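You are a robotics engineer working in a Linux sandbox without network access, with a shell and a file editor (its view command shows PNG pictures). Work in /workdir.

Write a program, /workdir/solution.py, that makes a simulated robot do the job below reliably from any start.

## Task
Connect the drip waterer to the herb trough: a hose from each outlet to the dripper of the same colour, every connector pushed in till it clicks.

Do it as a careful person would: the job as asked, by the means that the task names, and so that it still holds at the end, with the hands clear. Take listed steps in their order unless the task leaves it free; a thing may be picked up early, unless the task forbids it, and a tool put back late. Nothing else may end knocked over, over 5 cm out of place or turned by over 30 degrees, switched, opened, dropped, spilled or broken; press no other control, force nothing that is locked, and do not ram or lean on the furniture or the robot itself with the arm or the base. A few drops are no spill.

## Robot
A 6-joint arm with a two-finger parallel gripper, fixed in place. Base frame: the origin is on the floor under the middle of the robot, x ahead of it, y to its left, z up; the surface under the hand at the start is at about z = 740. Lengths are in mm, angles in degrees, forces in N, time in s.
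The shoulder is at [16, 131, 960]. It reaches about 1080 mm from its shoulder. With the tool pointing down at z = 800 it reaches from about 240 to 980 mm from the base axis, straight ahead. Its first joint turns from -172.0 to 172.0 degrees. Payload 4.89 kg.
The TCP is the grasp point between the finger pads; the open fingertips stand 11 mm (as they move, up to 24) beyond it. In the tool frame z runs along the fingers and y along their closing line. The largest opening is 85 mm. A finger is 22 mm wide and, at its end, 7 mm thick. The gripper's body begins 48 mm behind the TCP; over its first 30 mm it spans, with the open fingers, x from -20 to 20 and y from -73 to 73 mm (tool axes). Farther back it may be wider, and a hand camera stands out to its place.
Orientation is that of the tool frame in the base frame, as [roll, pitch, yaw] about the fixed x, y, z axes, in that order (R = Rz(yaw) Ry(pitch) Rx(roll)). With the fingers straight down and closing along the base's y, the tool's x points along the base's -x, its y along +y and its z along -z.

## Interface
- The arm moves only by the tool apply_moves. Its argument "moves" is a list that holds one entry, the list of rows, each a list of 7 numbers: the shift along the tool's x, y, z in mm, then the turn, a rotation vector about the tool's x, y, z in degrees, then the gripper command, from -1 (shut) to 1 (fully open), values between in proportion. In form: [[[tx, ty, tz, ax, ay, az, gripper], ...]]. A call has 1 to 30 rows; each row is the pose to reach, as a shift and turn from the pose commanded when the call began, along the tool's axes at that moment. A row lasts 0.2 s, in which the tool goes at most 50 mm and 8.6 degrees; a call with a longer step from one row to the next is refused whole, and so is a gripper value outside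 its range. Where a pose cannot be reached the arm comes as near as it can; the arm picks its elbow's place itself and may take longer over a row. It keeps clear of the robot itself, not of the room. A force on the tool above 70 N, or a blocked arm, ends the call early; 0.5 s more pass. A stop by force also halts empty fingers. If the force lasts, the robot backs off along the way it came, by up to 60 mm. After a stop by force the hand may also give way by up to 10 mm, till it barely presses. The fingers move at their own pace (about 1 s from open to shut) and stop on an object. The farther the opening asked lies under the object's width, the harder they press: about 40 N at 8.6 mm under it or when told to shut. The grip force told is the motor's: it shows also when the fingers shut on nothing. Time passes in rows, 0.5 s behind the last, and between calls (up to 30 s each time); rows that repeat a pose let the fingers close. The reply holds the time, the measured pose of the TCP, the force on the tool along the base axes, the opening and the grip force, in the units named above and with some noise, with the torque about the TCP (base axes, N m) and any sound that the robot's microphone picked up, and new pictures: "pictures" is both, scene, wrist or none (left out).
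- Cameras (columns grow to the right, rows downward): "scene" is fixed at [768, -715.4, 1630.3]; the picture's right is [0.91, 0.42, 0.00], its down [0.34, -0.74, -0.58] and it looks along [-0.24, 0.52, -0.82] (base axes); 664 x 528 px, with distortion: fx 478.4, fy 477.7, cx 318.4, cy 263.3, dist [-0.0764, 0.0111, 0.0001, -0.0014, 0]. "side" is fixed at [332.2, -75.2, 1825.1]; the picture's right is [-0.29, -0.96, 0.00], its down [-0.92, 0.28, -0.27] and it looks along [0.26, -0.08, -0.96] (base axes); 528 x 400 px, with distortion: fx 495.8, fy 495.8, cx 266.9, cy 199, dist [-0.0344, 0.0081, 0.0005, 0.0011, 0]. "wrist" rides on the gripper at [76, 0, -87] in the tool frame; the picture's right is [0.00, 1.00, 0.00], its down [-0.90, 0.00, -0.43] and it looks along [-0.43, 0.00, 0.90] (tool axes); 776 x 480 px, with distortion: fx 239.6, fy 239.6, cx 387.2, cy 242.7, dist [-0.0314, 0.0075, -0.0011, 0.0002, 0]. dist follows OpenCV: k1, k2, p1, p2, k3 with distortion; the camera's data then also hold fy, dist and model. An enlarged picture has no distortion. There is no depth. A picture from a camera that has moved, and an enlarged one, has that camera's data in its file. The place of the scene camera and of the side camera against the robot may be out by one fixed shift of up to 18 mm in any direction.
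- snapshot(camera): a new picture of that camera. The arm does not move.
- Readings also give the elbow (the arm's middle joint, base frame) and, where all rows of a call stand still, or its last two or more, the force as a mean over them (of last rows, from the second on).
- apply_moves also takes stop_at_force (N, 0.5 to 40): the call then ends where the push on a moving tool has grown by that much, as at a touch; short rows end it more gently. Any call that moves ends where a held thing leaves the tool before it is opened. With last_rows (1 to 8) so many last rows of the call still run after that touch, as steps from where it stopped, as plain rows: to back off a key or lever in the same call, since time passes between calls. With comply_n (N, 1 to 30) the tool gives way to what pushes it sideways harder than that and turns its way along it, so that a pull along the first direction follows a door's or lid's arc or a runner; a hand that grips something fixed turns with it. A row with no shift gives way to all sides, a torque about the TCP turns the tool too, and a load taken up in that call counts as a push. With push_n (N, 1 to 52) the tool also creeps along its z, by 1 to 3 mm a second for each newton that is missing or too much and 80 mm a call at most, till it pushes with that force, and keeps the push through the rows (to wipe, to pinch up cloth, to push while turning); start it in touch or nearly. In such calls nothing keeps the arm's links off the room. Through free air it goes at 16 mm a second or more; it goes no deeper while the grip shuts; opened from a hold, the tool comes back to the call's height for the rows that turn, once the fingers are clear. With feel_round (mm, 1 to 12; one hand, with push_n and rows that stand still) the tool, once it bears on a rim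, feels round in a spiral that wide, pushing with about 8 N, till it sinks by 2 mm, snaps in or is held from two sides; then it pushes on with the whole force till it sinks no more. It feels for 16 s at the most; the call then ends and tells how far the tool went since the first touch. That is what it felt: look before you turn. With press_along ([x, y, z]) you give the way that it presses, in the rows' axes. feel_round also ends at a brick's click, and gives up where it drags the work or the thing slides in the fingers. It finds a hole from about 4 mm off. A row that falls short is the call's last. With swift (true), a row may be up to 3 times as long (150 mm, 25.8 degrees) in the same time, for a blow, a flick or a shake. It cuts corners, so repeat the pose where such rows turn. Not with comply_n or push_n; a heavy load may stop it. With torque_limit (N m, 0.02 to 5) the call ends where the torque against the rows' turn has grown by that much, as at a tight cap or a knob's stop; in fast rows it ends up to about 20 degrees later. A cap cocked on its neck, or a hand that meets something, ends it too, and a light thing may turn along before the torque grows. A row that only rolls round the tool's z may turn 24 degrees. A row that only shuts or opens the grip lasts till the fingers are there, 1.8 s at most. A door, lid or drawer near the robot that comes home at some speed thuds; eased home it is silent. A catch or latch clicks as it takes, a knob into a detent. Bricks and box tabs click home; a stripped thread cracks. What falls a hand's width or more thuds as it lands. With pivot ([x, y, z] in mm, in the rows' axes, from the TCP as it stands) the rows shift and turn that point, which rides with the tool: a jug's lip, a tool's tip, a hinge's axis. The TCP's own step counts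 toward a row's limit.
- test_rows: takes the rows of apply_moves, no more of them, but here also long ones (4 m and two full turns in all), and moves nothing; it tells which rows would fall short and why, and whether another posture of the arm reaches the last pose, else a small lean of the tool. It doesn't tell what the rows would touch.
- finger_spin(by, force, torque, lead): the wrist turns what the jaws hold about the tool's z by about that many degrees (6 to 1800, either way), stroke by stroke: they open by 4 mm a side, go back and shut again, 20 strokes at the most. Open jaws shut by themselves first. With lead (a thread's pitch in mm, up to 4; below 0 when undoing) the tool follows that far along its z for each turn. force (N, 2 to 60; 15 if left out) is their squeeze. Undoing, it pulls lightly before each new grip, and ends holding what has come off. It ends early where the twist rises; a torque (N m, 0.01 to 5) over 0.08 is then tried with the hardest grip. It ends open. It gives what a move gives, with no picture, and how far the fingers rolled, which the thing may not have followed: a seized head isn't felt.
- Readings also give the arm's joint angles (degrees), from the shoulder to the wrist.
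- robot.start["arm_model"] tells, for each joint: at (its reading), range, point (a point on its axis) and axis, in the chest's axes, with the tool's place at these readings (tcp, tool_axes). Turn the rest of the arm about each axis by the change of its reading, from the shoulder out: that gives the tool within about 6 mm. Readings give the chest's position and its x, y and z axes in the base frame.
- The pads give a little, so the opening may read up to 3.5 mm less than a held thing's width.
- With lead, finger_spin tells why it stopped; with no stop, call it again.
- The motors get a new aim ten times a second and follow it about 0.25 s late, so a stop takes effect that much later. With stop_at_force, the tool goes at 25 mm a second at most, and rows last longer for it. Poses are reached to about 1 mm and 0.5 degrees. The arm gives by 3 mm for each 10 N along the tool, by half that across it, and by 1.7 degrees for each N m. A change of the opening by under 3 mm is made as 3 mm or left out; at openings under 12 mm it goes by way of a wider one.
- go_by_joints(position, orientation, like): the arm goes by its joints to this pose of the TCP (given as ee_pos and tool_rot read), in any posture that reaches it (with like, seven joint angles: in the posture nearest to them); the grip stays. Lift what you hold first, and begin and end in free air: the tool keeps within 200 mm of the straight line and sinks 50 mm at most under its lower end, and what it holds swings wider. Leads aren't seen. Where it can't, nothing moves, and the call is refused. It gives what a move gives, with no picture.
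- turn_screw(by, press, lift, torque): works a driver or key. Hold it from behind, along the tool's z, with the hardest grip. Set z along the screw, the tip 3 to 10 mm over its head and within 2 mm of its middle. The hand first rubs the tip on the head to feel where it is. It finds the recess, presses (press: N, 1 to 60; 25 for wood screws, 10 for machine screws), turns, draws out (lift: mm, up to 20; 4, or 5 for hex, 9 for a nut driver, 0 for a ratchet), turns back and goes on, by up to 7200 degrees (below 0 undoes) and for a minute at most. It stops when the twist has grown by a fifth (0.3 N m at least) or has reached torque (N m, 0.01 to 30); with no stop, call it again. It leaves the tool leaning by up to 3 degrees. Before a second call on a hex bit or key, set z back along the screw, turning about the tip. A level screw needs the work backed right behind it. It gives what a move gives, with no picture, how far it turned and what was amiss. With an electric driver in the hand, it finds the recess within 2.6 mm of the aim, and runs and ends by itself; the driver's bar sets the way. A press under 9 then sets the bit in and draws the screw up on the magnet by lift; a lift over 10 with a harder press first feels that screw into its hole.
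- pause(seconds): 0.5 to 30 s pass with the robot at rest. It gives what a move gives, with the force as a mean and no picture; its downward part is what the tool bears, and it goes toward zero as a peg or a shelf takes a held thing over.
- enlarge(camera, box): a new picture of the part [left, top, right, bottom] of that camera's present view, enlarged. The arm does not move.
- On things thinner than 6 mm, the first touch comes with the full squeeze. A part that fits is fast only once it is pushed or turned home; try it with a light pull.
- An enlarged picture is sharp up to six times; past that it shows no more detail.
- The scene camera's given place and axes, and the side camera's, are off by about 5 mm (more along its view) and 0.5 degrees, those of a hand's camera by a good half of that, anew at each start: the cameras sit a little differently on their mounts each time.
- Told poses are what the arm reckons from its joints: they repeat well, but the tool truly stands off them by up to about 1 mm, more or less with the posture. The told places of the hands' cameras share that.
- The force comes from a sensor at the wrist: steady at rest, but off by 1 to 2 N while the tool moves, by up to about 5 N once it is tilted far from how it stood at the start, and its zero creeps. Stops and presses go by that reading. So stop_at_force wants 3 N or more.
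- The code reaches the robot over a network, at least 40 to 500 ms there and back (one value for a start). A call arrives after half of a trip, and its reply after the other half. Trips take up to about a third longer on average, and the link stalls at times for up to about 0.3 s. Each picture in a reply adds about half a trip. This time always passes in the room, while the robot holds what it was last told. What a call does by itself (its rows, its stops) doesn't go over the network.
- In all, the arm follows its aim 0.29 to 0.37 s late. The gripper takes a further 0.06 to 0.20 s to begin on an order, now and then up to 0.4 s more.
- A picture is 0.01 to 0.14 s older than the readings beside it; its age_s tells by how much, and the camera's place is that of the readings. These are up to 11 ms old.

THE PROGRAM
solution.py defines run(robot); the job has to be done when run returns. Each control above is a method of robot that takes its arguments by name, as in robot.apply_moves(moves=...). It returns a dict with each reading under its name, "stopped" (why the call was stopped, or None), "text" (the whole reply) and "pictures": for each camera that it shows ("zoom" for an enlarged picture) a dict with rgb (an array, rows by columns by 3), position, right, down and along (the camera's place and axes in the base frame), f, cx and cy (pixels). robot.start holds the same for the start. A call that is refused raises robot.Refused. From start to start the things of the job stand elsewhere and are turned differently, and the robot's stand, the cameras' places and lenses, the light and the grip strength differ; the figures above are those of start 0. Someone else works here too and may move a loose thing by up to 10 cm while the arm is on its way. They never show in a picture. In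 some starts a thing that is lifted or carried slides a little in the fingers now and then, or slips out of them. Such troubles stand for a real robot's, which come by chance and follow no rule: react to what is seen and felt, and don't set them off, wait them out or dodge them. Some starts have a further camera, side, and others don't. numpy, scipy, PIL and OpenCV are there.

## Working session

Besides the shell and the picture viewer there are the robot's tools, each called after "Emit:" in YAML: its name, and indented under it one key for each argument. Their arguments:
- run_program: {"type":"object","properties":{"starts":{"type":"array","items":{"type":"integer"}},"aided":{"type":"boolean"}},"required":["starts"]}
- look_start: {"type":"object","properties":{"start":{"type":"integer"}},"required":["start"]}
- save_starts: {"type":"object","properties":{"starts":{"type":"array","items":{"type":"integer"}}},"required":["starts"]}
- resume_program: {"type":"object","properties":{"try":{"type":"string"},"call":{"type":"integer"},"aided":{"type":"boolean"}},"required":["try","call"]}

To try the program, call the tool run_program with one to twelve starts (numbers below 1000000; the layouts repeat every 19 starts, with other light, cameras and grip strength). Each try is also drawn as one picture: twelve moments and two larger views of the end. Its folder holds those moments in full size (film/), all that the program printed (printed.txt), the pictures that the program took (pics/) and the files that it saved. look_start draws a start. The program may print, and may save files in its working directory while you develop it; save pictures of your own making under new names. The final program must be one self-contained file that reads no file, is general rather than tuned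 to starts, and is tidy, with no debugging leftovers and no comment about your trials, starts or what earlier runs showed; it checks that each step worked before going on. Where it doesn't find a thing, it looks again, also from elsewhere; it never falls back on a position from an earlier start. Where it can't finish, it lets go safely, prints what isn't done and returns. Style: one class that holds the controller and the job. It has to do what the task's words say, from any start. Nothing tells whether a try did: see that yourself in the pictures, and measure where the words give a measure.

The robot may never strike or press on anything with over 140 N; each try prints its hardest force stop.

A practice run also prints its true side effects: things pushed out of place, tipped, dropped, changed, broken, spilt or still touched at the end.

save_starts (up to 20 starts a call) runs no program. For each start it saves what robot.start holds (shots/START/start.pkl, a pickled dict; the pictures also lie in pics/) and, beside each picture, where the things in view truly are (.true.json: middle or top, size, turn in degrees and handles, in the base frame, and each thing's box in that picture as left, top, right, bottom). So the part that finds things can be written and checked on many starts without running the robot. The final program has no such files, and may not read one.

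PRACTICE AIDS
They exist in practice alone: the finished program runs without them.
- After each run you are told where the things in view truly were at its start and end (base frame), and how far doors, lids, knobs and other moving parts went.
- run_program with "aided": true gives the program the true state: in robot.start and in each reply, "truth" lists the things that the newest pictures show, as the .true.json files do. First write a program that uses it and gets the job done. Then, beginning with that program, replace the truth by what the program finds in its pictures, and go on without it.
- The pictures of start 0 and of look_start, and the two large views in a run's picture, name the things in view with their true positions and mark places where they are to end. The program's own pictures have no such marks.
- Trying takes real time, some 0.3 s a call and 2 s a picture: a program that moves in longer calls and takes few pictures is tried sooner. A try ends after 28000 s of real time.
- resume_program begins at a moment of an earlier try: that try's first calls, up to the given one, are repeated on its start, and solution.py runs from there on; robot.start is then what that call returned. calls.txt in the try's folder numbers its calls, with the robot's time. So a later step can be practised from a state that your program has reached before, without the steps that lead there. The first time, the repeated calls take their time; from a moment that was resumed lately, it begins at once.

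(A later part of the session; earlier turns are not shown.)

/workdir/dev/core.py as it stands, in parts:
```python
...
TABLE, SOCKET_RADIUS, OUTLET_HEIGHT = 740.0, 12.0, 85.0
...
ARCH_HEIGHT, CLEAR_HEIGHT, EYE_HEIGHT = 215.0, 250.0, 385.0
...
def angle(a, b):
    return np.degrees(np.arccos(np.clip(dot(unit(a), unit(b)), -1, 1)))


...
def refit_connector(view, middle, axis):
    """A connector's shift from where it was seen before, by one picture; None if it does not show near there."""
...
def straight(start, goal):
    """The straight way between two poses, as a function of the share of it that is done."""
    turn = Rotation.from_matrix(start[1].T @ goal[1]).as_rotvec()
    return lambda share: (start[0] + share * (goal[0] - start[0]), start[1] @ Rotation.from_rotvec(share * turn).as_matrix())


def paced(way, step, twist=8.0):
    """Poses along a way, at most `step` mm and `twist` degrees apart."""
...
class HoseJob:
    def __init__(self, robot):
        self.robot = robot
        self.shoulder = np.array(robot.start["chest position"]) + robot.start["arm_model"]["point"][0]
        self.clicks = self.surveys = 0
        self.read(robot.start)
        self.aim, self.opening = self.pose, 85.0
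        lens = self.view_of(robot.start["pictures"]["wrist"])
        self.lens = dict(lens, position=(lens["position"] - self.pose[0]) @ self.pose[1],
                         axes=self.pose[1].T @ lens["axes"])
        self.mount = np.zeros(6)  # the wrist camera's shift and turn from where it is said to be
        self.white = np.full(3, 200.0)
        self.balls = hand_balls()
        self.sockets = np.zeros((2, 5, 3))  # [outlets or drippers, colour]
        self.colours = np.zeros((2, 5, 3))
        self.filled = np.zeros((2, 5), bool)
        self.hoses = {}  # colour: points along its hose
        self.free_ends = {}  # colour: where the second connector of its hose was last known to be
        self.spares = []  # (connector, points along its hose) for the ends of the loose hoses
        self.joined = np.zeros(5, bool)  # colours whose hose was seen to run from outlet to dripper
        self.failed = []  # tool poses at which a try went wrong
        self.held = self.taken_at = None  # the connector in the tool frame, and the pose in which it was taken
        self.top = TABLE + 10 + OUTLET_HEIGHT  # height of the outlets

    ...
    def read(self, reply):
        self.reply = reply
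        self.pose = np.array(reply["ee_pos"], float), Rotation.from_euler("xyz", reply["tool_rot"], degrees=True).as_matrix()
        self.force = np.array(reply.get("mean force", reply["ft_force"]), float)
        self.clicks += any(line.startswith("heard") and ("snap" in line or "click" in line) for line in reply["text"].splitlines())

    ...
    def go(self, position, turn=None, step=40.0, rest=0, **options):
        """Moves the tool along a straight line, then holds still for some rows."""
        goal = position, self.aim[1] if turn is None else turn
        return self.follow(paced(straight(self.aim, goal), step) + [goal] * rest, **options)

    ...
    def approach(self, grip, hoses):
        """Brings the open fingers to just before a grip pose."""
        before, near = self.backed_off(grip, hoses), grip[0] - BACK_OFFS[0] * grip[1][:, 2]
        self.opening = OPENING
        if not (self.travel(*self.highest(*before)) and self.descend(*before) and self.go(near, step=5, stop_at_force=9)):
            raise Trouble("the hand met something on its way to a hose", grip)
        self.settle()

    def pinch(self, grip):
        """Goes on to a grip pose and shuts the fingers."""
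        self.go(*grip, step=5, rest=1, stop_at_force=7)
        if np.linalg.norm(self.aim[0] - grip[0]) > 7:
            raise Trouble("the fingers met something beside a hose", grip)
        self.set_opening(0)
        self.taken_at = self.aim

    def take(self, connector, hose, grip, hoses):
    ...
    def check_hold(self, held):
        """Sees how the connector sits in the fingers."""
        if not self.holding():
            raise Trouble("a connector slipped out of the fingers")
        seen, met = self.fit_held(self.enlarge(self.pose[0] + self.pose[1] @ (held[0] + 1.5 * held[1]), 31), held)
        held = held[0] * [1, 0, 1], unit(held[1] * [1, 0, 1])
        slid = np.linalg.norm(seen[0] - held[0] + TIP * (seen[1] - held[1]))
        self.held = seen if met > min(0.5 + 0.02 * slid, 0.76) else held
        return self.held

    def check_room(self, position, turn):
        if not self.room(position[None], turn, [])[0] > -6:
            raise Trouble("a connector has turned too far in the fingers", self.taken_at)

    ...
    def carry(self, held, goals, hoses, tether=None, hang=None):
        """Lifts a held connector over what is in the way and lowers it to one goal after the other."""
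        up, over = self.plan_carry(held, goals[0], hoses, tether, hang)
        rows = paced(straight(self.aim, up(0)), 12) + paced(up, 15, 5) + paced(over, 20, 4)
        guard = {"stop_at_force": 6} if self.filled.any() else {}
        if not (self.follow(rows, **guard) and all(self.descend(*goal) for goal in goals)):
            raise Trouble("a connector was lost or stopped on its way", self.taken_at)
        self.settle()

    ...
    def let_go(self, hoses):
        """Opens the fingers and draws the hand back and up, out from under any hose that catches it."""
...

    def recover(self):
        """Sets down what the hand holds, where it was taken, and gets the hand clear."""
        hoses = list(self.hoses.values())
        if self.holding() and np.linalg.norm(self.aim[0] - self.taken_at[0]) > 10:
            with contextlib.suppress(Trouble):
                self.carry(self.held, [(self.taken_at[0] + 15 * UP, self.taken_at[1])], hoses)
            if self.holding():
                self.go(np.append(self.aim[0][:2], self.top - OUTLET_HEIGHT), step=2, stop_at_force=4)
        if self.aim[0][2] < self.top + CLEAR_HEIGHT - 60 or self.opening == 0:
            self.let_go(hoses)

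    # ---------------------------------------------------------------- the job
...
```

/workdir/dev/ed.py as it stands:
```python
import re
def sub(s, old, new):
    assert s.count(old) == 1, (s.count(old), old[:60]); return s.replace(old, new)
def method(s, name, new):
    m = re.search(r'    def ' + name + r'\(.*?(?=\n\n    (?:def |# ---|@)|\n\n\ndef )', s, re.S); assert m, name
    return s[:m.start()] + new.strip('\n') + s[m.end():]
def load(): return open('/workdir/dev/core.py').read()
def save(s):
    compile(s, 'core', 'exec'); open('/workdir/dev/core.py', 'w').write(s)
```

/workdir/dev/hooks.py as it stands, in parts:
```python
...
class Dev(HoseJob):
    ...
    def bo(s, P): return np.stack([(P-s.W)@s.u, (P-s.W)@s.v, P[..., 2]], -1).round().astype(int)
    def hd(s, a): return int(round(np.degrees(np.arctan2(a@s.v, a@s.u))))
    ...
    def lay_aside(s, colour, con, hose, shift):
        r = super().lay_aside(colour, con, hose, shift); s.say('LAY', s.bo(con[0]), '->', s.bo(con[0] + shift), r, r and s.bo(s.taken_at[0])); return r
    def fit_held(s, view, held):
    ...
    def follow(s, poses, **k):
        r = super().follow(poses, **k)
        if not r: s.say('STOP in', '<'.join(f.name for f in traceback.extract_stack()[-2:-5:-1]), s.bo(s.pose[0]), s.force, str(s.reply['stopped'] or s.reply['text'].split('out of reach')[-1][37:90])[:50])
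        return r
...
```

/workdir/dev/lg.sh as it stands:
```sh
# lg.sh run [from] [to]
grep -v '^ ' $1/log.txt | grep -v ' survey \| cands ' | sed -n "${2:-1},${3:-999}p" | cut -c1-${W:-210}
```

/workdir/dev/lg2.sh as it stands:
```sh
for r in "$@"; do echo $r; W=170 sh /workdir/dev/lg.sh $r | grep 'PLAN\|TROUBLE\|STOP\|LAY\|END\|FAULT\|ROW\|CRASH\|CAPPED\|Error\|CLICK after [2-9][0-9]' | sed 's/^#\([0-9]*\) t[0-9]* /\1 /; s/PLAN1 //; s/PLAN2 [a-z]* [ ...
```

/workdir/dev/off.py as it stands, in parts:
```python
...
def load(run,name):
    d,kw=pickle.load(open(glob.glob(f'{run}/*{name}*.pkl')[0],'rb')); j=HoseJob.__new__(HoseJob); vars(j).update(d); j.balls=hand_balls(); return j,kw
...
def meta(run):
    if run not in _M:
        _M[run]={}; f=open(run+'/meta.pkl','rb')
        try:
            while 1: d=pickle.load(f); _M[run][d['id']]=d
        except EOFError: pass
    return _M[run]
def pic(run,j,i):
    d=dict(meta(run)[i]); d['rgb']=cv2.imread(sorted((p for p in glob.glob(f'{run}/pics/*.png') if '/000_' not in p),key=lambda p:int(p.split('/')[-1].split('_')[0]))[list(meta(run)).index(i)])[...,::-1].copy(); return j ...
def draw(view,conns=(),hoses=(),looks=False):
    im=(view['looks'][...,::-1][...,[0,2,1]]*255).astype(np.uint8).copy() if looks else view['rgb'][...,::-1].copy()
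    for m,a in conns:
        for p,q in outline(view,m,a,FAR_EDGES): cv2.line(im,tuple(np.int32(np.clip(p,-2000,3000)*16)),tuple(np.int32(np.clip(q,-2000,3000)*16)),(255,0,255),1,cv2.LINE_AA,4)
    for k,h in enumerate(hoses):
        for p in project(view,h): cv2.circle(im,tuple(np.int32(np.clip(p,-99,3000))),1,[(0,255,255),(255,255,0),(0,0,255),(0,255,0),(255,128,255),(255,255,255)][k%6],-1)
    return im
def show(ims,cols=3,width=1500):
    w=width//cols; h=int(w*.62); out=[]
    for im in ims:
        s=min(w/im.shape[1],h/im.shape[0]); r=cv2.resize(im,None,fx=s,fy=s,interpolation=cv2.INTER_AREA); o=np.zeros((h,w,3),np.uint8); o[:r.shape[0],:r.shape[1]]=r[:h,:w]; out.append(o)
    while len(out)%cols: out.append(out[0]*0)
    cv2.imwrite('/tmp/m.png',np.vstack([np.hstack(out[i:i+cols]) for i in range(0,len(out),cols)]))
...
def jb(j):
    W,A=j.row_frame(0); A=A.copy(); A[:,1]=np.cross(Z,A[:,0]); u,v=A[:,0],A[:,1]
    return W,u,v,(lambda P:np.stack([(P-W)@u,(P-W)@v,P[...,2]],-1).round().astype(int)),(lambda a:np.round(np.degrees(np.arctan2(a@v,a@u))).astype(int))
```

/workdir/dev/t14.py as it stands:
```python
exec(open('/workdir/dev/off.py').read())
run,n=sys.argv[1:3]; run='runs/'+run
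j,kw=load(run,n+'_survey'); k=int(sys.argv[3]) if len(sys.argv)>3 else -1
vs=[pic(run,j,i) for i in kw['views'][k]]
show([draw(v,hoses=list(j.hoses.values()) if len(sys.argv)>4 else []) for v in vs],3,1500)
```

View /workdir/runs/015_start63/film.png

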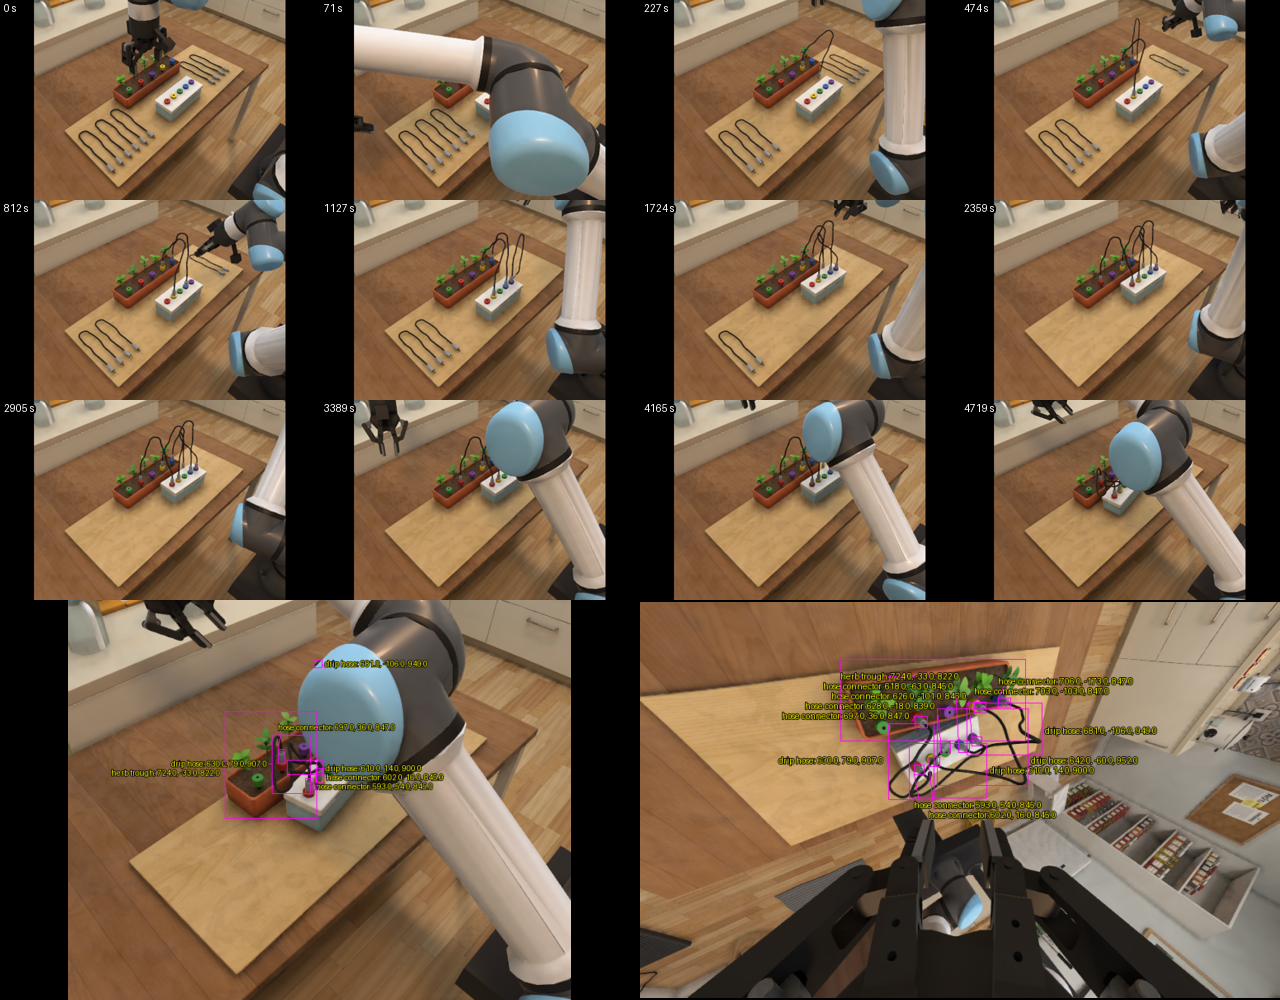

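```bash
cd /workdir; awk '/^#559 .*PLAN/,/^#600 /' runs/015_start63/log.txt | grep -v bare | cut -c1-125 | head -48; OMP_NUM_THREADS=1 python3 dev/t14.py 015_start63 0559 0 h; cp /tmp/m.png /tmp/m1.png
cat > dev/t18.py <<'E'
exec(open('/workdir/dev/off.py').read())
ims=[]
for run,n in zip(sys.argv[1::2],sys.argv[2::2]):
    run='runs/'+run; n=[p.split('/')[-1][:4] for p in sorted(glob.glob(run+'/*approach.pkl')) if int(p.split('/')[-1][:4])>int(n)][0]
    j,kw=load(run,n+'_approach'); W,u,v_,bo,hd=jb(j); v=pic(run,j,kw['pic'])
    cs=[c for c,h in j.spares if np.linalg.norm(c[0]-kw['target'])<1]
    if not cs:
        f=[p for p in sorted(glob.glob(run+'/*plan2.pkl')) if p.split('/')[-1][:4]<n][-1]; cs=[pickle.load(open(f,'rb'))[1]['ends'][0][0]]
    c=cs[0]; sh=refit_connector(v,*c); tr=min([t for t in meta(run)[kw['pic']]['truth'] or [] if t['name']=='hose connector'],key=lambda t:np.linalg.norm(t['centre']-c[0]))
    print(run,n,bo(c[0]),'tilt %.0f'%angle(c[1],-Z),'dir',hd(c[1]),'shift',sh if sh is None else sh@j.pose[1],'true',bo(np.array(tr['centre'])-1.5*c[1]),tr['tilt'],'tool z el %.0f'%angle(j.pose[1][:,2],-Z))
    ims+=[draw(v,[c])]
show(ims,3,1500)
E
OMP_NUM_THREADS=1 python3 dev/t18.py 015_start67 479 015_start67 545 015_start72 549 015_start72 613 015_start76 687 015_start76 1358 015_start71 606 015_start69 575 015_start63 559
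```

```text
#559 t1180 PLAN2 purple D from [  13 -108  833] lean 50 g 73 h -32 cost 49
  .#560 t1192.0 p [ 743.   -46.2 1088.4] F [0.55, 0.22, 0.84] w 30.4 q [ -6  47   0  32  52 115 133] 
  .#561 t1195.8 p [ 525.1 -273.7 1086.3] F [-0.3, -0.4, 0.7] w 30.4 q [-58  15   0  82  66  61  15] 
  .#562 t1197.5 p [ 524.9 -273.5  976.4] F [-0.7, -0.7, 1.8] w 30.4 q [-58  19   0  93  81  61  15] 
  .#563 t1198.7 p [ 524.8 -273.4  976.6] F [-0.84, -0.72, 1.53] w 30.4 q [-58  19   0  93  81  61  16] 
  .#564 t1203.8 p [ 541.6 -210.   901.4] F [-0.6, -0.5, 1.1] w 30.4 q [-53  21   0 105  97  59  20] 
  .#565 t1205.1 p [ 541.6 -209.9  901.5] F [-0.77, -0.66, 1.08] w 30.4 q [-53  20   0 105  97  59  20] 
  .#567 t1209.7 p [ 553.9 -166.8  848. ] F [-1.0, -0.9, 0.9] w 30.4 q [-50  24   0 111 108  57  24] 
  .#568 t1212.0 p [ 554.  -166.8  848.1] F [-0.89, -0.92, 1.02] w 15.1 q [-50  24   0 111 108  57  24] 
#569 t1212 held [ 3.   0.3 23.9] lean 49.9 dtip [0.5 1.1 1.7] met 0.82 err [-0. -2.  1.] tilt 90
  .#570 t1218.3 p [ 553.5 -159.2  947.3] F [-0.6, -1.1, 0.2] w 15.1 q [-44   8   0 113 113  68  35] 
  .#571 t1220.8 p [ 553.8 -152.4  986.7] F [0.0, -0.3, 0.0] w 15.1 q [-36   1   0 115 124  83  43] 
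  .#572 t1223.3 p [ 553.4 -144.3 1026. ] F [0.3, -0.2, -0.7] w 14.5 q [-26  -2   0 117 133 102  48] 
  .#573 t1225.9 p [ 553.4 -137.4 1064.9] F [0.2, 0.1, -2.2] w 14.5 q [-16  -2   0 119 142 122  50] 
   #574 t1228.8 p [ 570.1 -119.9 1085. ] F [0.4, -1.3, -6.0] w 14.5 q [-11   0   0 120 154 131  43] ["stopped in row 5: the f
#574 t1229 STOP in follow<carry<carry [  27  -79 1085] [ 0.4 -1.3 -6. ] stopped in row 5: the force on the tool changed by
#574 t1229 TROUBLE a connector was lost or stopped on its way
  .#575 t1233.0 p [ 569.5 -126.7 1143.7] F [-1.3, 0.6, -11.8] w 13.9 q [-19  -7   0 109 128 110  44] 
  .#576 t1234.7 p [ 570.6 -134.5 1143.1] F [-0.1, -0.4, -10.6] w 13.9 q [-29  -7   0 103 114  91  42] 
  .#577 t1236.5 p [ 570.8 -141.3 1142.2] F [-0.8, -0.1, -11.5] w 13.9 q [-38  -4   0  97 100  73  36] 
  .#578 t1238.2 p [ 570.5 -147.6 1141.4] F [-0.6, -0.8, -11.8] w 13.9 q [-45   2   0  91  83  60  29] 
   #579 t1240.6 p [ 560.  -161.2 1144.3] F [0.0, -0.7, 0.3] w 13.9 q [-50   6   0  87  67  52  19] ['heard: pop', "stopped in
#579 t1241 STOP in follow<carry<carry [  15 -120 1144] [ 0.  -0.7  0.3] stopped in row 5: the force on the tool changed by
  .#580 t1247.6 p [ 560.5 -160.8 1081.9] F [-0.5, -0.3, 1.4] w 13.9 q [-50   7   0  95  76  52  19] 
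  .#581 t1254.5 p [ 560.4 -161.  1021.8] F [-0.6, -0.6, 0.9] w 13.9 q [-50  10   0 101  85  52  19] 
  .#582 t1261.4 p [ 561.1 -161.   962.2] F [-0.7, -0.2, 1.1] w 13.9 q [-50  13   0 106  94  52  19] 
  .#583 t1268.3 p [ 561.6 -160.9  902.3] F [-0.4, -0.7, 1.9] w 13.9 q [-50  18   0 110 103  52  19] 
   #584 t1274.0 p [ 560.9 -161.1  858.8] F [-2.0, 0.1, 1.2] w 13.9 q [-50  22   0 113 109  52  19] ["stopped in row 24: the f
#584 t1274 STOP in follow<go<recover [  16 -120  859] [-2.   0.1  1.2] stopped in row 24: the force on the tool changed b
  .#585 t1275.3 p [ 561.3 -161.4  859. ] F [-2.62, 0.87, 1.9] w 13.9 q [-50  22   0 113 109  52  19] 
  .#586 t1277.4 p [ 561.  -161.4  859. ] F [-2.6, 0.13, 0.94] w 29.6 q [-50  22   0 113 109  52  19] 
  .#587 t1283.2 p [ 543.9 -207.9  908.9] F [-0.4, 0.0, 0.8] w 29.6 q [-55  19   0 107  97  54  14] 
  .#588 t1290.2 p [ 543.8 -207.  1026. ] F [-0.6, -0.3, 0.9] w 29.6 q [-55  12   0  98  80  54  14] 
  .#589 t1294.3 p [ 543.6 -207.1 1088.8] F [-0.4, -0.7, 0.3] w 29.6 q [-55  10   0  91  71  54  14] 
  .#590 t1295.5 p [ 543.6 -207.  1088.6] F [-0.42, -0.7, 0.38] w 29.6 q [-55  10   0  91  71  54  14] 
  .#591 t1298.0 p [ 672.   -67.1 1123.3] F [-0.2, -0.3, 1.1] w 29.6 q [-19  19   0  68  80  89  11] 
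  .#592 t1299.3 p [ 671.9  -67.2 1123.4] F [0.04, -0.33, 0.68] w 29.6 q [-20  19   0  68  80  88  11] 
  .#595 t1301.5 p [ 671.9  -67.2 1123.4] F [0.08, -0.35, 0.72] w 29.6 q [-20  19   0  68  80  88  11] 
   #596 t1304.0 p [ 470.8  160.2 1177.9] F [0.9, 0.5, 0.1] w 29.6 q [ 24 -12   0 107 107 129  12] ['heard: thud, thud']
   #597 t1305.3 p [ 471.2  159.9 1177.7] F [1.02, 0.5, 0.2] w 29.6 q [ 24 -12   0 107 107 129  12] ['heard: thud, thud']
  .#600 t1307.5 p [ 471.2  159.9 1177.7] F [1.05, 0.53, 0.27] w 29.6 q [ 24 -12   0 107 107 129  12] 
  .#601 t1311.2 p [ 668.1  273.  1109.3] F [0.8, 1.0, -0.1] w 29.6 q [ 26  48   0  33  42 131 -55] 
  .#602 t1312.6 p [ 668.1  272.8 1108.9] F [1.11, 1.11, -0.29] w 29.6 q [ 26  48   0  33  42 131 -55] 
  .#605 t1314.8 p [ 668.1  272.8 1108.9] F [1.11, 1.14, -0.33] w 29.6 q [ 26  48   0  33  42 131 -55] 
  .#606 t1318.5 p [ 694.9 -180.9 1182.2] F [0.2, -0.1, 0.6] w 29.6 q [ -33   43    0   22   38   76 -157] 
  .#607 t1319.8 p [ 695.  -180.7 1182.2] F [0.31, 0.09, 0.7] w 29.6 q [ -33   43    0   22   38   76 -157] 
  .#610 t1322.0 p [ 695.  -180.6 1182.2] F [0.37, 0.12, 0.7] w 29.6 q [ -33   43    0   22   38   76 -157] 
  .#611 t1326.6 p [ 407.2 -151.6 1183.8] F [-0.1, -0.4, 0.9] w 29.6 q [-72 -30   0 112  74  52 -53] 
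runs/015_start67 0486 [  49 -156  759] tilt 95 dir 103 shift [ 0.8 -1.2  1.4] true [  47 -156  759] 96 tool z el 60
runs/015_start67 0551 [  51 -139  759] tilt 96 dir 111 shift [-0.5 -0.3 -0.9] true [  50 -140  758] 94 tool z el 61
runs/015_start72 0556 [   5 -164  760] tilt 95 dir 106 shift [-0.4  0.6 -0.6] true [   6 -164  758] 95 tool z el 55
runs/015_start72 0620 [  19 -149  761] tilt 96 dir 101 shift [-0.3 -1.  -0.5] true [  18 -149  759] 96 tool z el 61
runs/015_start76 0694 [  94 -151  759] tilt 87 dir 95 shift [-0.3 -0.6 -0.2] true [  93 -150  757] 87 tool z el 37
runs/015_start76 1364 [  93 -150  759] tilt 86 dir 95 shift [0.  0.2 0. ] true [  92 -150  757] 87 tool z el 46
runs/015_start71 0613 [  17 -153  774] tilt 15 dir 106 shift None true [  1 -79 846] 1 tool z el 39
runs/015_start69 0583 [  -3 -128  759] tilt 90 dir 97 shift [-0.1  0.5 -0.2] true [  -3 -128  757] 90 tool z el 60
runs/015_start63 0566 [  12 -109  833] tilt 89 dir 90 shift [-0.9 -0.1 -0.8] true [  12 -108  831] 90 tool z el 41
```

View /tmp/m.png

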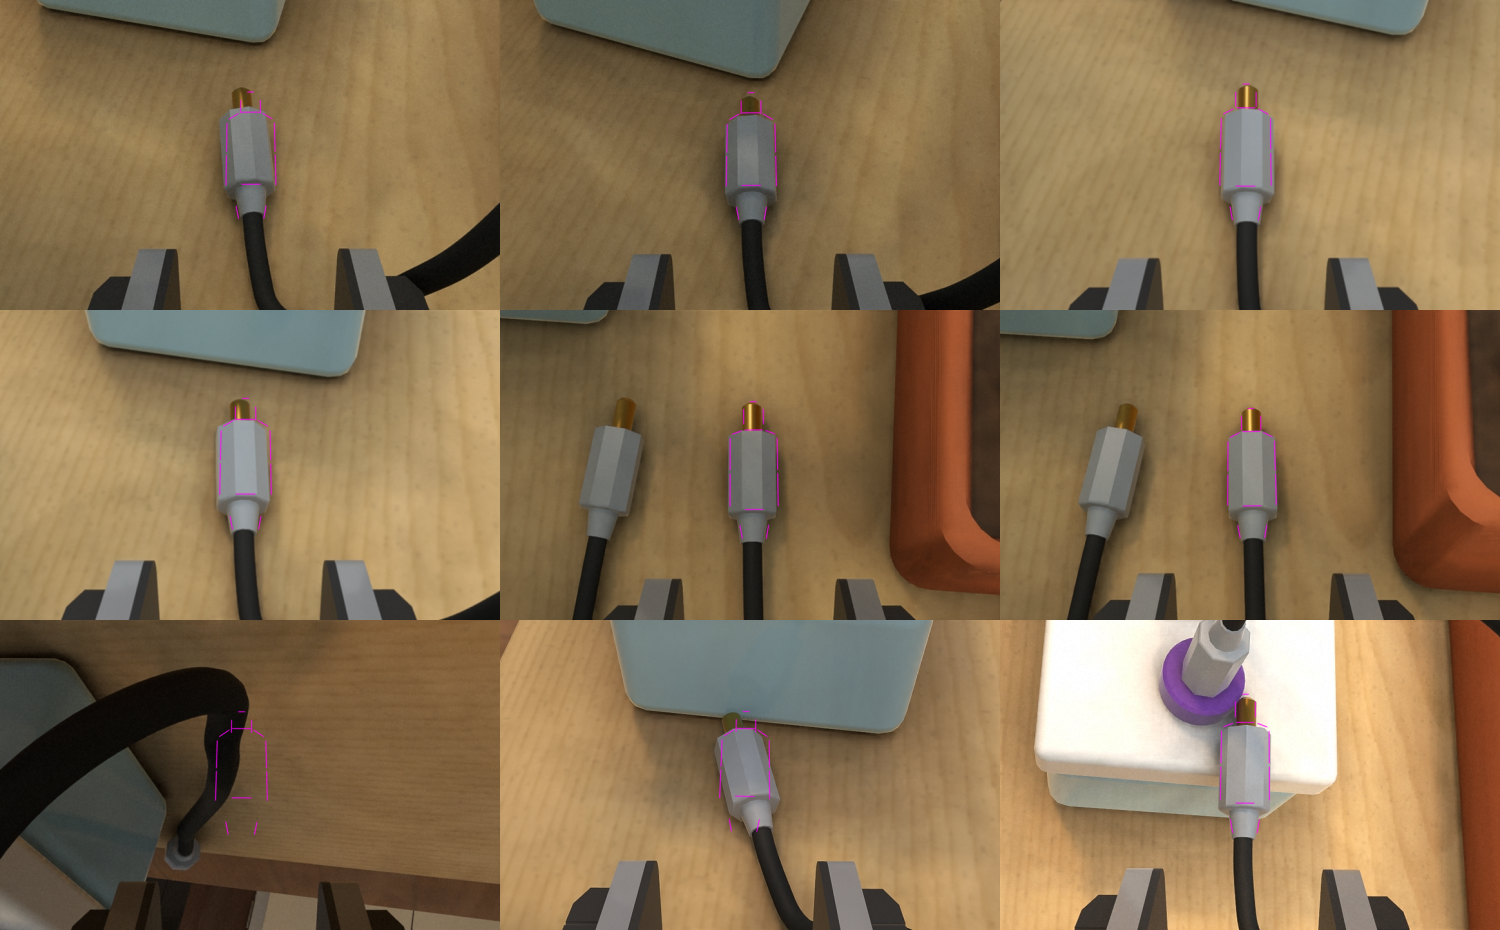

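```bash
cd /workdir; cat runs/01[2-5]_*/log.txt | grep '^   #' | sed 's/.*\] \[\(["'"'"']\)/\1/' | grep -v '^ *#' | sed 's/[0-9][0-9.]*/N/g' | cut -c1-110 | sort | uniq -c | sort -rn | head -30; grep -c 'pop' runs/01[45]_*/log.txt | grep -v ':0'; awk '/^#575 .*PLAN/,/^#629 /' runs/015_start69/log.txt | grep -v bare | cut -c1-125 | sed -n 8,32p
```

```text
    324 'heard: snap']
    294 'hardest press of base, trunk or arm so far: N N', 'stops so far: N']
    134 "stopped in row N: the force on the tool changed by as much as was asked; the commanded pose now lies on the r
     41 "out of reach, approached as far as the arm can: row N (row N: the arm would meet the robot's body; short by N
     18 'hardest press of base, trunk or arm so far: N N', 'stops so far: N', "stopped in row N: the force on the tool
     10 'out of reach, approached as far as the arm can: row N (row N: joint N at its end (N is at the shoulder); shor
      9 'heard: thud']
      3 'heard: thud, thud']
      3 'heard: pop, thud']
      2 'the forearm leant on something, up to N N', 'hardest press of base, trunk or arm so far: N N']
      2 'the forearm leant on something, up to N N', 'hardest press of base, trunk or arm so far: N N', 'stops so far:
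      2 'heard: snap', 'hardest press of base, trunk or arm so far: N N', 'stops so far: N']
      2 'heard: pop']
      1 'the forearm leant on something, up to N N']
      1 'heard: pop', "stopped in row N: the force on the tool changed by as much as was asked; the commanded pose now
runs/015_start63/log.txt:1
  .#582 t1130.8 p [ 575.9 -111.5  809.3] F [1.67, -0.72, 2.23] w 29.9 q [-42  40   0  94  81  57  22] 
  .#584 t1135.1 p [568.1 -51.5 772.9] F [0.8, -0.5, 3.4] w 29.9 q [-39  41   0 101  91  54  25] 
  .#585 t1137.3 p [568.  -54.8 774.3] F [0.42, -6.64, 4.69] w 13.0 q [-39  41   0 101  90  54  25] 
#586 t1137 held [ 6.2 -0.3 29.1] lean 5.0 dtip [-1.1 -1.4  5.3] met 0.82 err [ 4. -1.  6.] tilt 92
  .#587 t1143.6 p [567.6 -44.2 883.8] F [1.0, -0.9, 1.7] w 7.2 q [-35  22   0 106  96  61  40] 
  .#588 t1146.4 p [566.4 -37.5 933.9] F [0.5, -0.6, 1.0] w 7.2 q [-29  11   0 109 106  72  51] 
  .#589 t1149.2 p [566.1 -30.6 985. ] F [1.1, 0.6, 1.1] w 7.2 q [-21   4   0 108 111  86  62] 
  .#590 t1152.5 p [ 593.8   -5.6 1009. ] F [-0.1, 0.3, 0.3] w 7.2 q [-13   6   0 105 114  94  49] 
  .#591 t1154.8 p [ 622.8   15.9 1008.9] F [0.7, 0.5, 0.3] w 7.2 q [-11   9   0 102 114  93  32] 
  .#592 t1157.0 p [ 651.4   38.3 1009.6] F [-0.2, 0.1, 1.2] w 7.2 q [ -9  12   0  98 115  91  14] 
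  .#593 t1159.2 p [ 679.    61.3 1009.1] F [1.1, 0.1, 0.4] w 7.2 q [ -7  16   0  93 114  90  -4] 
  .#594 t1161.4 p [ 707.2   82.9 1008.8] F [0.8, 0.6, 1.1] w 7.2 q [ -5  20   0  88 112  88 -22] 
  .#595 t1163.3 p [ 728.9   99.9 1008.7] F [1.1, -0.2, -0.1] w 7.2 q [ -4  23   0  83 110  87 -37] 
  .#596 t1164.5 p [728.5 100.6 944.6] F [0.8, -0.4, 0.4] w 7.2 q [ -4  26   0  88 118  87 -36] 
  .#597 t1166.9 p [728.5 100.6 908.6] F [1.2, 0.3, 0.8] w 7.2 q [ -4  28   0  91 123  87 -37] 
  .#598 t1168.1 p [728.5 100.6 908.9] F [1.14, 0.22, 0.94] w 7.2 q [ -4  28   0  91 123  87 -37] 
#599 t1168 TROUBLE a connector slipped out of the fingers
  .#600 t1169.6 p [728.5 100.5 908.9] F [1.15, 0.24, 0.92] w 7.2 q [ -4  28   0  91 123  87 -37] 
  .#601 t1171.5 p [728.5 100.5 908.9] F [1.19, 0.23, 0.88] w 29.9 q [ -4  28   0  91 123  87 -37] 
  .#602 t1177.2 p [723.3  97.4 978.6] F [1.0, 0.7, 0.2] w 29.9 q [ -4  24   0  87 114  87 -37] 
  .#603 t1183.6 p [ 723.    97.2 1088.6] F [1.0, -0.2, 1.2] w 29.9 q [ -4  20   0  75  99  87 -37] 
  .#604 t1184.6 p [ 723.1   97.2 1088.5] F [1.15, -0.32, 1.04] w 29.9 q [ -4  20   0  75  99  87 -37] 
  .#605 t1186.2 p [ 685.4  142.2 1122.4] F [0.2, 0.5, -0.3] w 29.9 q [  3  23   0  64  82  96 -42] 
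  .#606 t1187.3 p [ 685.4  142.5 1122.4] F [0.63, 0.38, 0.17] w 29.9 q [  3  23   0  64  81  96 -42] 
  .#609 t1188.9 p [ 685.4  142.5 1122.5] F [0.66, 0.35, 0.19] w 29.9 q [  3  23   0  64  81  96 -42] 
```

```bash
cd /workdir; grep -l 'leant\|hardest press' runs/01[2-5]_*/log.txt; cat > /tmp/e.py <<'E'
exec(open('/workdir/dev/ed.py').read()); s=load()
s=sub(s,'''        self.held = self.taken_at = None  # the connector in the tool frame, and the pose in which it was taken
''','''        self.trail = [self.aim]  # tool poses from where the fingers last shut
''')
s=sub(s,'''        self.taken_at = self.aim
''','''        self.trail = [self.aim]
''')
s=sub(s,'''        self.held = seen if met > min(0.5 + 0.02 * slid, 0.76) else held
        return self.held
''','''        return seen if met > min(0.5 + 0.02 * slid, 0.76) else held
''')
s=s.replace('self.taken_at)','self.trail[0])')
s=sub(s,'''        guard = {"stop_at_force": 6} if self.filled.any() else {}
''','''        self.trail += rows + [pose for leg in zip([rows[-1], *goals], goals) for pose in paced(straight(*leg), 12)]
        guard = {"stop_at_force": 6} if self.filled.any() else {}
''')
s=method(s,'recover','''
    def recover(self):
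        """Takes what the hand holds back the way it came, sets it down and gets the hand clear."""
        if self.opening == 0 and self.reply["width"] > 3:
            apart = [np.linalg.norm(position - self.aim[0]) + 100 * np.linalg.norm(turn - self.aim[1]) for position, turn in self.trail]
            back = self.trail[max(np.argmin(apart) - 1, 0)::-1]
            if not self.follow(paced(straight(self.aim, back[0]), 8) + back, stop_at_force=10):
                self.go(np.append(self.aim[0][:2], self.top - OUTLET_HEIGHT), step=2, stop_at_force=4)
        if self.aim[0][2] < self.top + CLEAR_HEIGHT - 60 or self.opening == 0:
            self.let_go(list(self.hoses.values()))
''')
save(s)
E
python3 /tmp/e.py; grep -n 'taken_at\|self\.held' dev/core.py; sed -i 's/s.taken_at\[0\]/s.trail[0][0]/' dev/hooks.py; C=1500 sh dev/lg2.sh runs/015_start58 runs/015_start61 runs/015_start73 runs/015_start75
```

```text
runs/013_start46/log.txt
runs/015_start58
0 FAULTS drop 5 move 0 0|78 FAULT row 0 [20 32]|78 yellow D [-27 245] l35 g 180 h -59 d40 c60|137 > [108 -140 774] l35 g 3 h -59 c11|145 STOP in follow<go<pinch [95 -140 797] [-0.4 -2.3 2. ] |153 TROUBLE a socket is covered or no longer where it was seen|160 STOP in follow<go<recover [96 -140 797] [-0.7 -2.5 2.1] |190 ROW MOVED 0 [[1, 81, 836], [1, 41, 836], [1, 1, 836], [1, -39, 836], [1, -79, 836]]|240 > [107 -137 774] l35 g 11 h -29 c13|297 blue D [-29 -220] l35 g 180 h 1 d0 c26|360 > [178 -208 774] l35 g 51 h -14 c13|372 FAULT drop at [171 -217 831] 0.18|375 TROUBLE a connector was lost or stopped on its way|430 > [177 -192 772] l35 g 83 h -14 c27|490 purple O [-29 -310] l40 g 180 h 1 d0 c31|552 > [37 -142 774] l35 g 36 h -29 c47|611 red O [-28 365] l35 g 180 h 1 d0 c37|672 > [26 150 774] l35 g -31 h -59 c16|729 green D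 [-28 285] l65 g 180 h -14 d0 c50|791 > [212 188 775] l45 g -99 h 1 c42|850 END 10 5 cpu 221
runs/015_start61
0 FAULTS drop 6 move 1 0|82 yellow D [-27 246] l35 g -180 h -57 d40 c68|126 CLICK after 26 calls|157 FAULT row 0 [9 -45]|157 > [113 -137 774] l30 g -20 h -42 c13|171 TROUBLE a socket is covered or no longer where it was seen|176 STOP in follow<go<recover [104 -135 794] [0. -0.4 1. ] |206 ROW MOVED 0 [[0, 79, 835], [0, 39, 835], [0, -1, 835], [0, -41, 835], [1, -82, 835]]|257 > [111 -137 774] l35 g 16 h -72 c13|316 blue D [-28 -219] l60 g 180 h 3 d40 c67|362 CLICK after 26 calls|393 > [197 -213 774] l35 g 18 h -12 c13|448 purple O [-28 -309] l75 g -180 h 3 d0 c56|463 FAULT drop at [-37 -235 977] 0.76|466 TROUBLE a connector was lost or stopped on its way|564 LAY [31 -283] -> [-24 -165 759] True [69 -304 779]|564 TROUBLE a loose end had to be laid in a better place|640 purple O [-23 -163] l65 g 151 h -12 d0 c35|702 > [17 -152 774] l35 g 20 h -27 c53|738 CLICK after 20 calls|768 red O [-27 366] l35 g 180 h -12 d0 c36|814 CLICK after 24 calls|844 > [39 147 773] l35 g -37 h -57 c15|902 green D [-27 286] l35 g 179 h -12 d0 c39|965 > [210 191 773] l35 g -103 h 3 c23|1009 CLICK after 25 calls|1039 END 10 5 cpu 273
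runs/015_start73
0 FAULTS drop 3 move 4 1|79 yellow D [-28 245] l35 g -179 h -64 d40 c69|138 > [107 -135 774] l35 g -35 h -49 c6|192 blue D [-28 -220] l35 g -180 h -4 d0 c29|255 > [177 -207 774] l35 g 44 h -4 c15|266 FAULT drop at [168 -213 874] 0.32|269 TROUBLE a connector was lost or stopped on its way|325 FAULT row 1 [-20 -22]|341 LAY [181 -191 773] -> [50 -165 772] True [183 -225 840]|341 TROUBLE a loose end had to be laid in a better place|367 ROW MOVED 1 [[160, 69, 837], [159, -71, 837], [160, 140, 837], [159, -141, 837], [160, -1, 837]]|417 > [141 -192 772] l40 g 80 h -19 c23|426 STOP in follow<go<pinch [137 -213 788] [0.6 -1.9 -0.4] |477 purple O [-28 -310] l35 g -180 h 11 d0 c36|541 > [36 -146 774] l35 g 37 h -19 c47|600 red O [-28 366] l50 g 180 h -4 d0 c42|663 > [32 150 774] l35 g -30 h -64 c13|720 green D [-28 285] l65 g 180 h -4 d0 c52|783 > [192 204 774] l35 g -59 h -4 c19|840 END 10 5 cpu 224
runs/015_start75
0 FAULTS drop 9 move 3 0|79 yellow D [-28 245] l35 g 180 h -63 d40 c63|137 > [109 -137 774] l35 g -28 h -48 c6|192 blue D [-28 -220] l35 g 180 h -3 d0 c28|254 FAULT row 0 [-46 -86]|254 > [176 -207 773] l35 g 50 h -33 c10|271 TROUBLE a socket is covered or no longer where it was seen|279 STOP in follow<go<recover [171 -214 791] [-0.8 0.4 1.2] |310 ROW MOVED 0 [[1, -80, 836], [1, -40, 836], [0, 0, 836], [0, 40, 836], [0, 79, 836]]|360 > [177 -206 773] l35 g 40 h -18 c15|415 purple O [-28 -310] l35 g -179 h -3 d0 c33|476 > [26 -150 774] l35 g 34 h -18 c47|534 red O [-28 365] l35 g 180 h -3 d0 c37|597 > [27 148 774] l35 g -31 h -63 c14|611 FAULT drop at [138 88 923] 0.90|614 TROUBLE a connector was lost or stopped on its way|685 LAY [20 121 770] -> [-24 165 768] True [37 175 819]|685 TROUBLE a loose end had to be laid in a better place|736 > [-18 153 768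] l35 g -109 h -63 c10|794 green D [-28 285] l35 g 180 h -3 d0 c39|856 > [180 207 773] l35 g -52 h -3 c17|913 END 10 5 cpu 257
```

```bash
cd /workdir; for r in runs/014_* runs/015_*; do echo -n "$r: "; grep 'CLICK after' $r/log.txt | sed 's/.*after //; s/ calls//' | paste -sd' ' | tr '\n' ' '; grep -m1 '  sockets' -A1 $r/log.txt | tr '\n' ' ' | sed 's/ \+/ /g' | cut -c1-110; echo; done | grep .; awk '/^#82 .*PLAN/,/^#126 /' runs/015_start61/log.txt | grep -v 'bare\|^  \.' | cut -c1-100; grep 'held' runs/015_start61/log.txt | cut -c1-110 | head -24
```

```text
runs/014_start57: 11 10 11 11 10 11 10 18 11 20  sockets [[ 552.3 -243.4 836.3] [ 713.3 -239.1 838.3]] [-0.3 -0.6 -5.8 -0.3 -0.2 0.3] 
runs/014_start59: 12 11 11 11 10 11 11 11 11 12  sockets [[ 323.7 -651.1 835.6] [ 429.9 -772. 837.6]] [ 2.7 0.7 2.2 -0.3 -0.1 -0.1] 
runs/014_start60: 11 11 11 10 10 11 11 11 12 10  sockets [[ 472.6 -328.7 836.5] [ 590. -438.8 838.7]] [ 2.5 -2.2 -2.3 0. 0.1 -0.3] 
runs/014_start62: 11 11 11 11 10 21 11 11 12 11  sockets [[ 323.8 -601.1 836.1] [ 433.2 -719.3 838.2]] [-0.8 -0.1 2.3 -0.4 0.1 -0.1] 
runs/014_start64: 10 10 10 9 9 20 9 10 10 9  sockets [[395.9 55.3 835.5] [556.9 56.2 837.5]] [2.2 1.4 9.2 0.1 0.1 0. ] 
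runs/014_start65: 11 10 11 10 10 11 10 11 11 10  sockets [[552.3 343.5 836.1] [660.7 462.7 838.4]] [-1.6 -0.8 -2.1 0.2 0.1 -0. ] 
runs/014_start66: 11 11 12 11 11 12 11 12 11 11  sockets [[ 290.7 -553.2 836.6] [ 394.6 -675.9 838.6]] [ 0.1 2.3 0.2 -0. 0.1 -0.3] 
runs/014_start68: 12 11 12 11 11 12 11 11 12 11  sockets [[ 702.6 -139. 836.2] [ 863.4 -144.7 838.1]] [-1.1 -2.6 -0.2 0. 0. 0. ] 
runs/014_start70: 12 11 12 12 10 13 11 12 12 12  sockets [[ 685.1 -237.7 836.4] [ 845.4 -225. 838.3]] [-0.7 0.4 -2.2 -0.3 -0.1 0.1] 
runs/014_start74: 11 10 11 10 9 11 10 20 11 10  sockets [[ 219. -553.8 834.7] [ 326.1 -673.8 836.9]] [-1.4 -1.8 2.5 -0.1 0. 0.3] 
runs/015_start58: 10 10 11 11 10 11 10 11 11 11  sockets [[ 417.6 -405. 835.5] [ 528.9 -521.6 837.3]] [ 0.6 0.9 0.3 -0.1 -0.2 -0.1] 
runs/015_start61: 26 10 26 10 10 20 24 11 11 25  sockets [[688.8 194.6 835.4] [808.6 303. 837.7]] [-2.1 0.4 -2.7 -0.1 -0. -0.1] 
runs/015_start63: 11 10 11 10 10 10 10 13  sockets [[539.9 -41.6 835.4] [700.6 -34.5 837.7]] [ 0.8 1.9 -0.1 -0.1 0.1 -0.3] 
runs/015_start67: 11 10 11 10 10 11 11 11 11 19  sockets [[ 528.7 -164.5 835.7] [ 689.5 -160.5 837.7]] [-0.5 0. 1.6 -0.1 0. -0. ] 
runs/015_start69: 11 10 11 11 10 10 11 11 11  sockets [[564.5 95.6 835.4] [725.2 99.1 837.2]] [ 2.3 0.7 0.9 -0.1 -0.2 -0.3] 
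runs/015_start71: 11 11 11 11 10 10 11 11 11 21  sockets [[579.1 275.1 836. ] [692.1 389.7 837.9]] [ 0.9 -0.8 6.8 -0. 0. 0. ] 
runs/015_start72: 11 11 11 10 11 20 10 11 12 11  sockets [[ 603.5 -195.7 836.1] [ 764.3 -204.9 838. ]] [ 0.7 -0. 7.6 -0.1 0.2 -0.1] 
runs/015_start73: 11 10 11 11 11 12 11 10 11 11  sockets [[ 500.2 -348.4 835.7] [ 620.9 -455.2 837.5]] [-1.7 3.5 -6. -0.2 0.3 -0. ] 
runs/015_start75: 10 11 11 10 10 11 10 10 11 10  sockets [[549.2 109.4 835.7] [709.9 116.9 837.6]] [-1.7 -2.7 0.6 -0.1 -0.1 0.1] 
runs/015_start76: 11 10 11 11 18 11 11 10 10 12  sockets [[ 552.9 -243.6 836.3] [ 713.9 -239.5 838.5]] [-1.5 -1.7 -3.7 0.1 -0.1 0.1] 
#82 t124 PLAN1 yellow D from [-27 246 757] lean 35 g -180 h -57 land [ 108 -143] detour 40 cost 68
#92 t156 held [-2.5 -0.6 23.1] lean 35.4 dtip [ 1.6 -1.7 -1.7] met 0.82 err [2. 1. 2.] tilt 90
#101 t177 held [-4.6  0.3 23.6] lean 36.3 dtip [-1.9  1.   0.4] met 0.91 err [ 0. -0.  2.] tilt 0
   #102 t180.0 p [838.5 254.2 879.3] F [0.58, 0.69, 0.17] w 14.1 q [ 14  45   0  84 161 106  25] 
   #103 t181.4 p [838.5 253.9 877.2] F [0.2, 0.36, 0.28] w 14.1 q [ 14  45   0  84 161 106  25] 
   #104 t182.8 p [838.3 253.9 877. ] F [-0.02, 0.35, 5.31] w 14.1 q [ 14  45   0  84 162 107  25] 
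   #105 t184.2 p [838.2 253.9 877. ] F [-0.21, 0.22, 8.82] w 14.1 q [ 14  45   0  84 162 107  25] 
   #106 t185.2 p [838.3 254.4 879.1] F [0.3, 0.1, 0.4] w 14.1 q [ 14  45   0  84 161 106  25] 
   #107 t186.6 p [838.5 254.1 896.8] F [0.3, 0.3, -0.6] w 14.1 q [ 14  43   0  83 159 106  25] 
   #108 t187.7 p [838.5 254.1 896.8] F [0.44, 0.45, -0.57] w 14.1 q [ 14  43   0  83 159 106  25] 
#109 t188 held [-4.4  0.7 23.7] lean 36.0 dtip [0.1 0.5 0.1] met 0.95 err [-0.  0.  2.] tilt 1
   #110 t190.4 p [839.1 255.  879.6] F [0.1, 0.45, 0.24] w 14.1 q [ 14  45   0  83 161 106  25] 
   #111 t191.8 p [839.1 255.2 877.1] F [0.19, -0.18, 1.19] w 14.1 q [ 14  45   0  84 161 107  25] 
   #112 t193.2 p [839.  255.2 877. ] F [-0.06, -0.29, 4.49] w 14.1 q [ 14  45   0  84 162 107  25] 
   #113 t194.5 p [838.9 255.2 876.9] F [-0.28, -0.4, 7.92] w 14.1 q [ 14  45   0  84 162 107  25] 
   #114 t195.9 p [838.7 255.2 876.8] F [-1.03, -0.64, 12.66] w 14.1 q [ 14  45   0  84 162 107  25] 
   #115 t197.1 p [838.8 255.2 878.9] F [-0.4, 0.5, -0.1] w 14.1 q [ 14  45   0  83 161 106  25] 
   #116 t198.5 p [837.1 256.1 878.9] F [0.52, 0.6, -0.1] w 14.1 q [ 14  45   0  84 161 107  25] 
   #117 t199.8 p [837.2 255.8 876.9] F [0.24, 0.55, 0.25] w 14.1 q [ 14  45   0  84 161 107  25] 
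   #118 t201.2 p [837.  255.  876.4] F [-1.26, -1.59, 3.45] w 14.1 q [ 14  45   0  84 161 107  25] 
   #119 t202.6 p [836.7 254.9 874.9] F [-2.05, -2.25, 5.71] w 14.1 q [ 14  45   0  84 162 107  25] 
   #120 t203.9 p [836.7 255.  873.7] F [-1.46, -2.34, 6.9] w 14.1 q [ 14  45   0  84 162 107  25] 
   #121 t205.3 p [836.6 254.9 872.1] F [-1.96, -2.25, 7.19] w 14.1 q [ 14  45   0  84 162 107  25] 
   #122 t206.7 p [836.5 255.  871.6] F [-2.7, -2.42, 9.89] w 14.1 q [ 14  45   0  84 162 107  25] 
   #123 t208.1 p [836.5 255.  871.2] F [-3.55, -2.54, 13.14] w 14.1 q [ 14  45   0  84 163 107  25] 
   #124 t209.5 p [836.5 255.1 870.7] F [-3.88, -2.77, 15.21] w 14.1 q [ 14  45   0  84 163 107  25] 
   #125 t210.9 p [836.4 255.  869.8] F [-4.22, -3.0, 17.95] w 14.1 q [ 14  46   0  84 163 107  25] 
   #126 t212.3 p [836.8 254.7 865.7] F [-1.36, -3.39, 14.62] w 14.1 q [ 14  46   0  84 164 107  25] 
#126 t212 CLICK after 26 calls
#92 t156 held [-2.5 -0.6 23.1] lean 35.4 dtip [ 1.6 -1.7 -1.7] met 0.82 err [2. 1. 2.] tilt 90
#101 t177 held [-4.6  0.3 23.6] lean 36.3 dtip [-1.9  1.   0.4] met 0.91 err [ 0. -0.  2.] tilt 0
#109 t188 held [-4.4  0.7 23.7] lean 36.0 dtip [0.1 0.5 0.1] met 0.95 err [-0.  0.  2.] tilt 1
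#167 t293 held [ 0.5  0.3 20.4] lean 31.2 dtip [ 1.1  0.8 -1.5] met 0.73 err [-1. -1.  3.] tilt 14
#267 t479 held [ 2.8  0.1 19.1] lean 37.6 dtip [ 1.6  0.3 -2.5] met 0.77 err [ 1. -1.  2.] tilt 14
#275 t498 held [ 3.2  0.4 18.6] lean 37.6 dtip [ 0.4  0.2 -0.5] met 0.86 err [-0.  0.  2.] tilt 2
#325 t596 held [ 2.4 -0.  23.5] lean 59.9 dtip [ 1.   0.2 -1.3] met 1.00 err [1. 0. 2.] tilt 90
#337 t626 held [ 0.9 -0.1 24.4] lean 62.4 dtip [-1.  -0.2 -0. ] met 0.86 err [-1. -2.  1.] tilt 3
#346 t639 held [ 1.1  0.1 24.4] lean 62.4 dtip [0.1 0.2 0.1] met 0.91 err [-1. -2.  2.] tilt 1
#404 t746 held [ 2.3  0.3 19.3] lean 36.3 dtip [ 1.2  0.  -1.7] met 0.73 err [ 0. -2.  2.] tilt 15
#409 t765 held [ 2.   0.1 19.6] lean 37.5 dtip [ 0.1 -0.2  0. ] met 0.73 err [-0. -1.  2.] tilt 1
#458 t858 held [ 4.5  0.3 20.3] lean 74.9 dtip [ 0.9 -0.1 -1.6] met 0.91 err [ 0. -1.  2.] tilt 90
#650 t1222 held [ 3.2 -0.1 22.6] lean 63.7 dtip [ 0.3  0.5 -0.2] met 0.77 err [ 1. -1.  1.] tilt 88
#662 t1246 held [ 1.9  0.3 23.6] lean 65.6 dtip [-0.9  0.2  0.3] met 0.86 err [-0. -1.  2.] tilt 3
#712 t1339 held [ 1.3  0.2 20.8] lean 35.9 dtip [ 0.7  0.7 -0.7] met 0.73 err [ 0. -1.  2.] tilt 18
#719 t1368 held [ 1.5  0.4 21.1] lean 36.5 dtip [0.3 0.3 0.2] met 0.73 err [ 0. -1.  2.] tilt 1
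#727 t1380 held [ 0.7  0.2 22.7] lean 37.0 dtip [-0.6 -0.2  1.4] met 0.73 err [ 1. -0.  1.] tilt 2
#779 t1486 held [-2.5 -0.6 23.3] lean 35.8 dtip [ 1.1 -0.3 -1. ] met 0.91 err [ 2. -0.  2.] tilt 90
#791 t1518 held [-3.8 -0.1 24. ] lean 36.2 dtip [-1.2  0.5  0.6] met 0.86 err [-0. -1.  2.] tilt 0
#799 t1529 held [-4.1  0.  24.3] lean 38.0 dtip [ 0.3  0.3 -0.1] met 0.82 err [-0. -0.  2.] tilt 1
#855 t1629 held [ 2.1 -0.6 19.1] lean 36.9 dtip [ 1.6 -0.6 -2.6] met 0.68 err [-0. -1.  3.] tilt 17
#862 t1646 held [ 2.3 -0.  19. ] lean 35.8 dtip [-0.1  0.6  0.2] met 0.77 err [-0. -1.  2.] tilt 1
#913 t1749 held [-2.8 -0.6 23.6] lean 35.6 dtip [ 1.6 -1.  -1.6] met 0.86 err [ 2. -0.  2.] tilt 90
#925 t1782 held [-4.6  0.  23.8] lean 38.8 dtip [-0.8  0.9 -0.6] met 0.77 err [-0. -1.  1.] tilt 2
```

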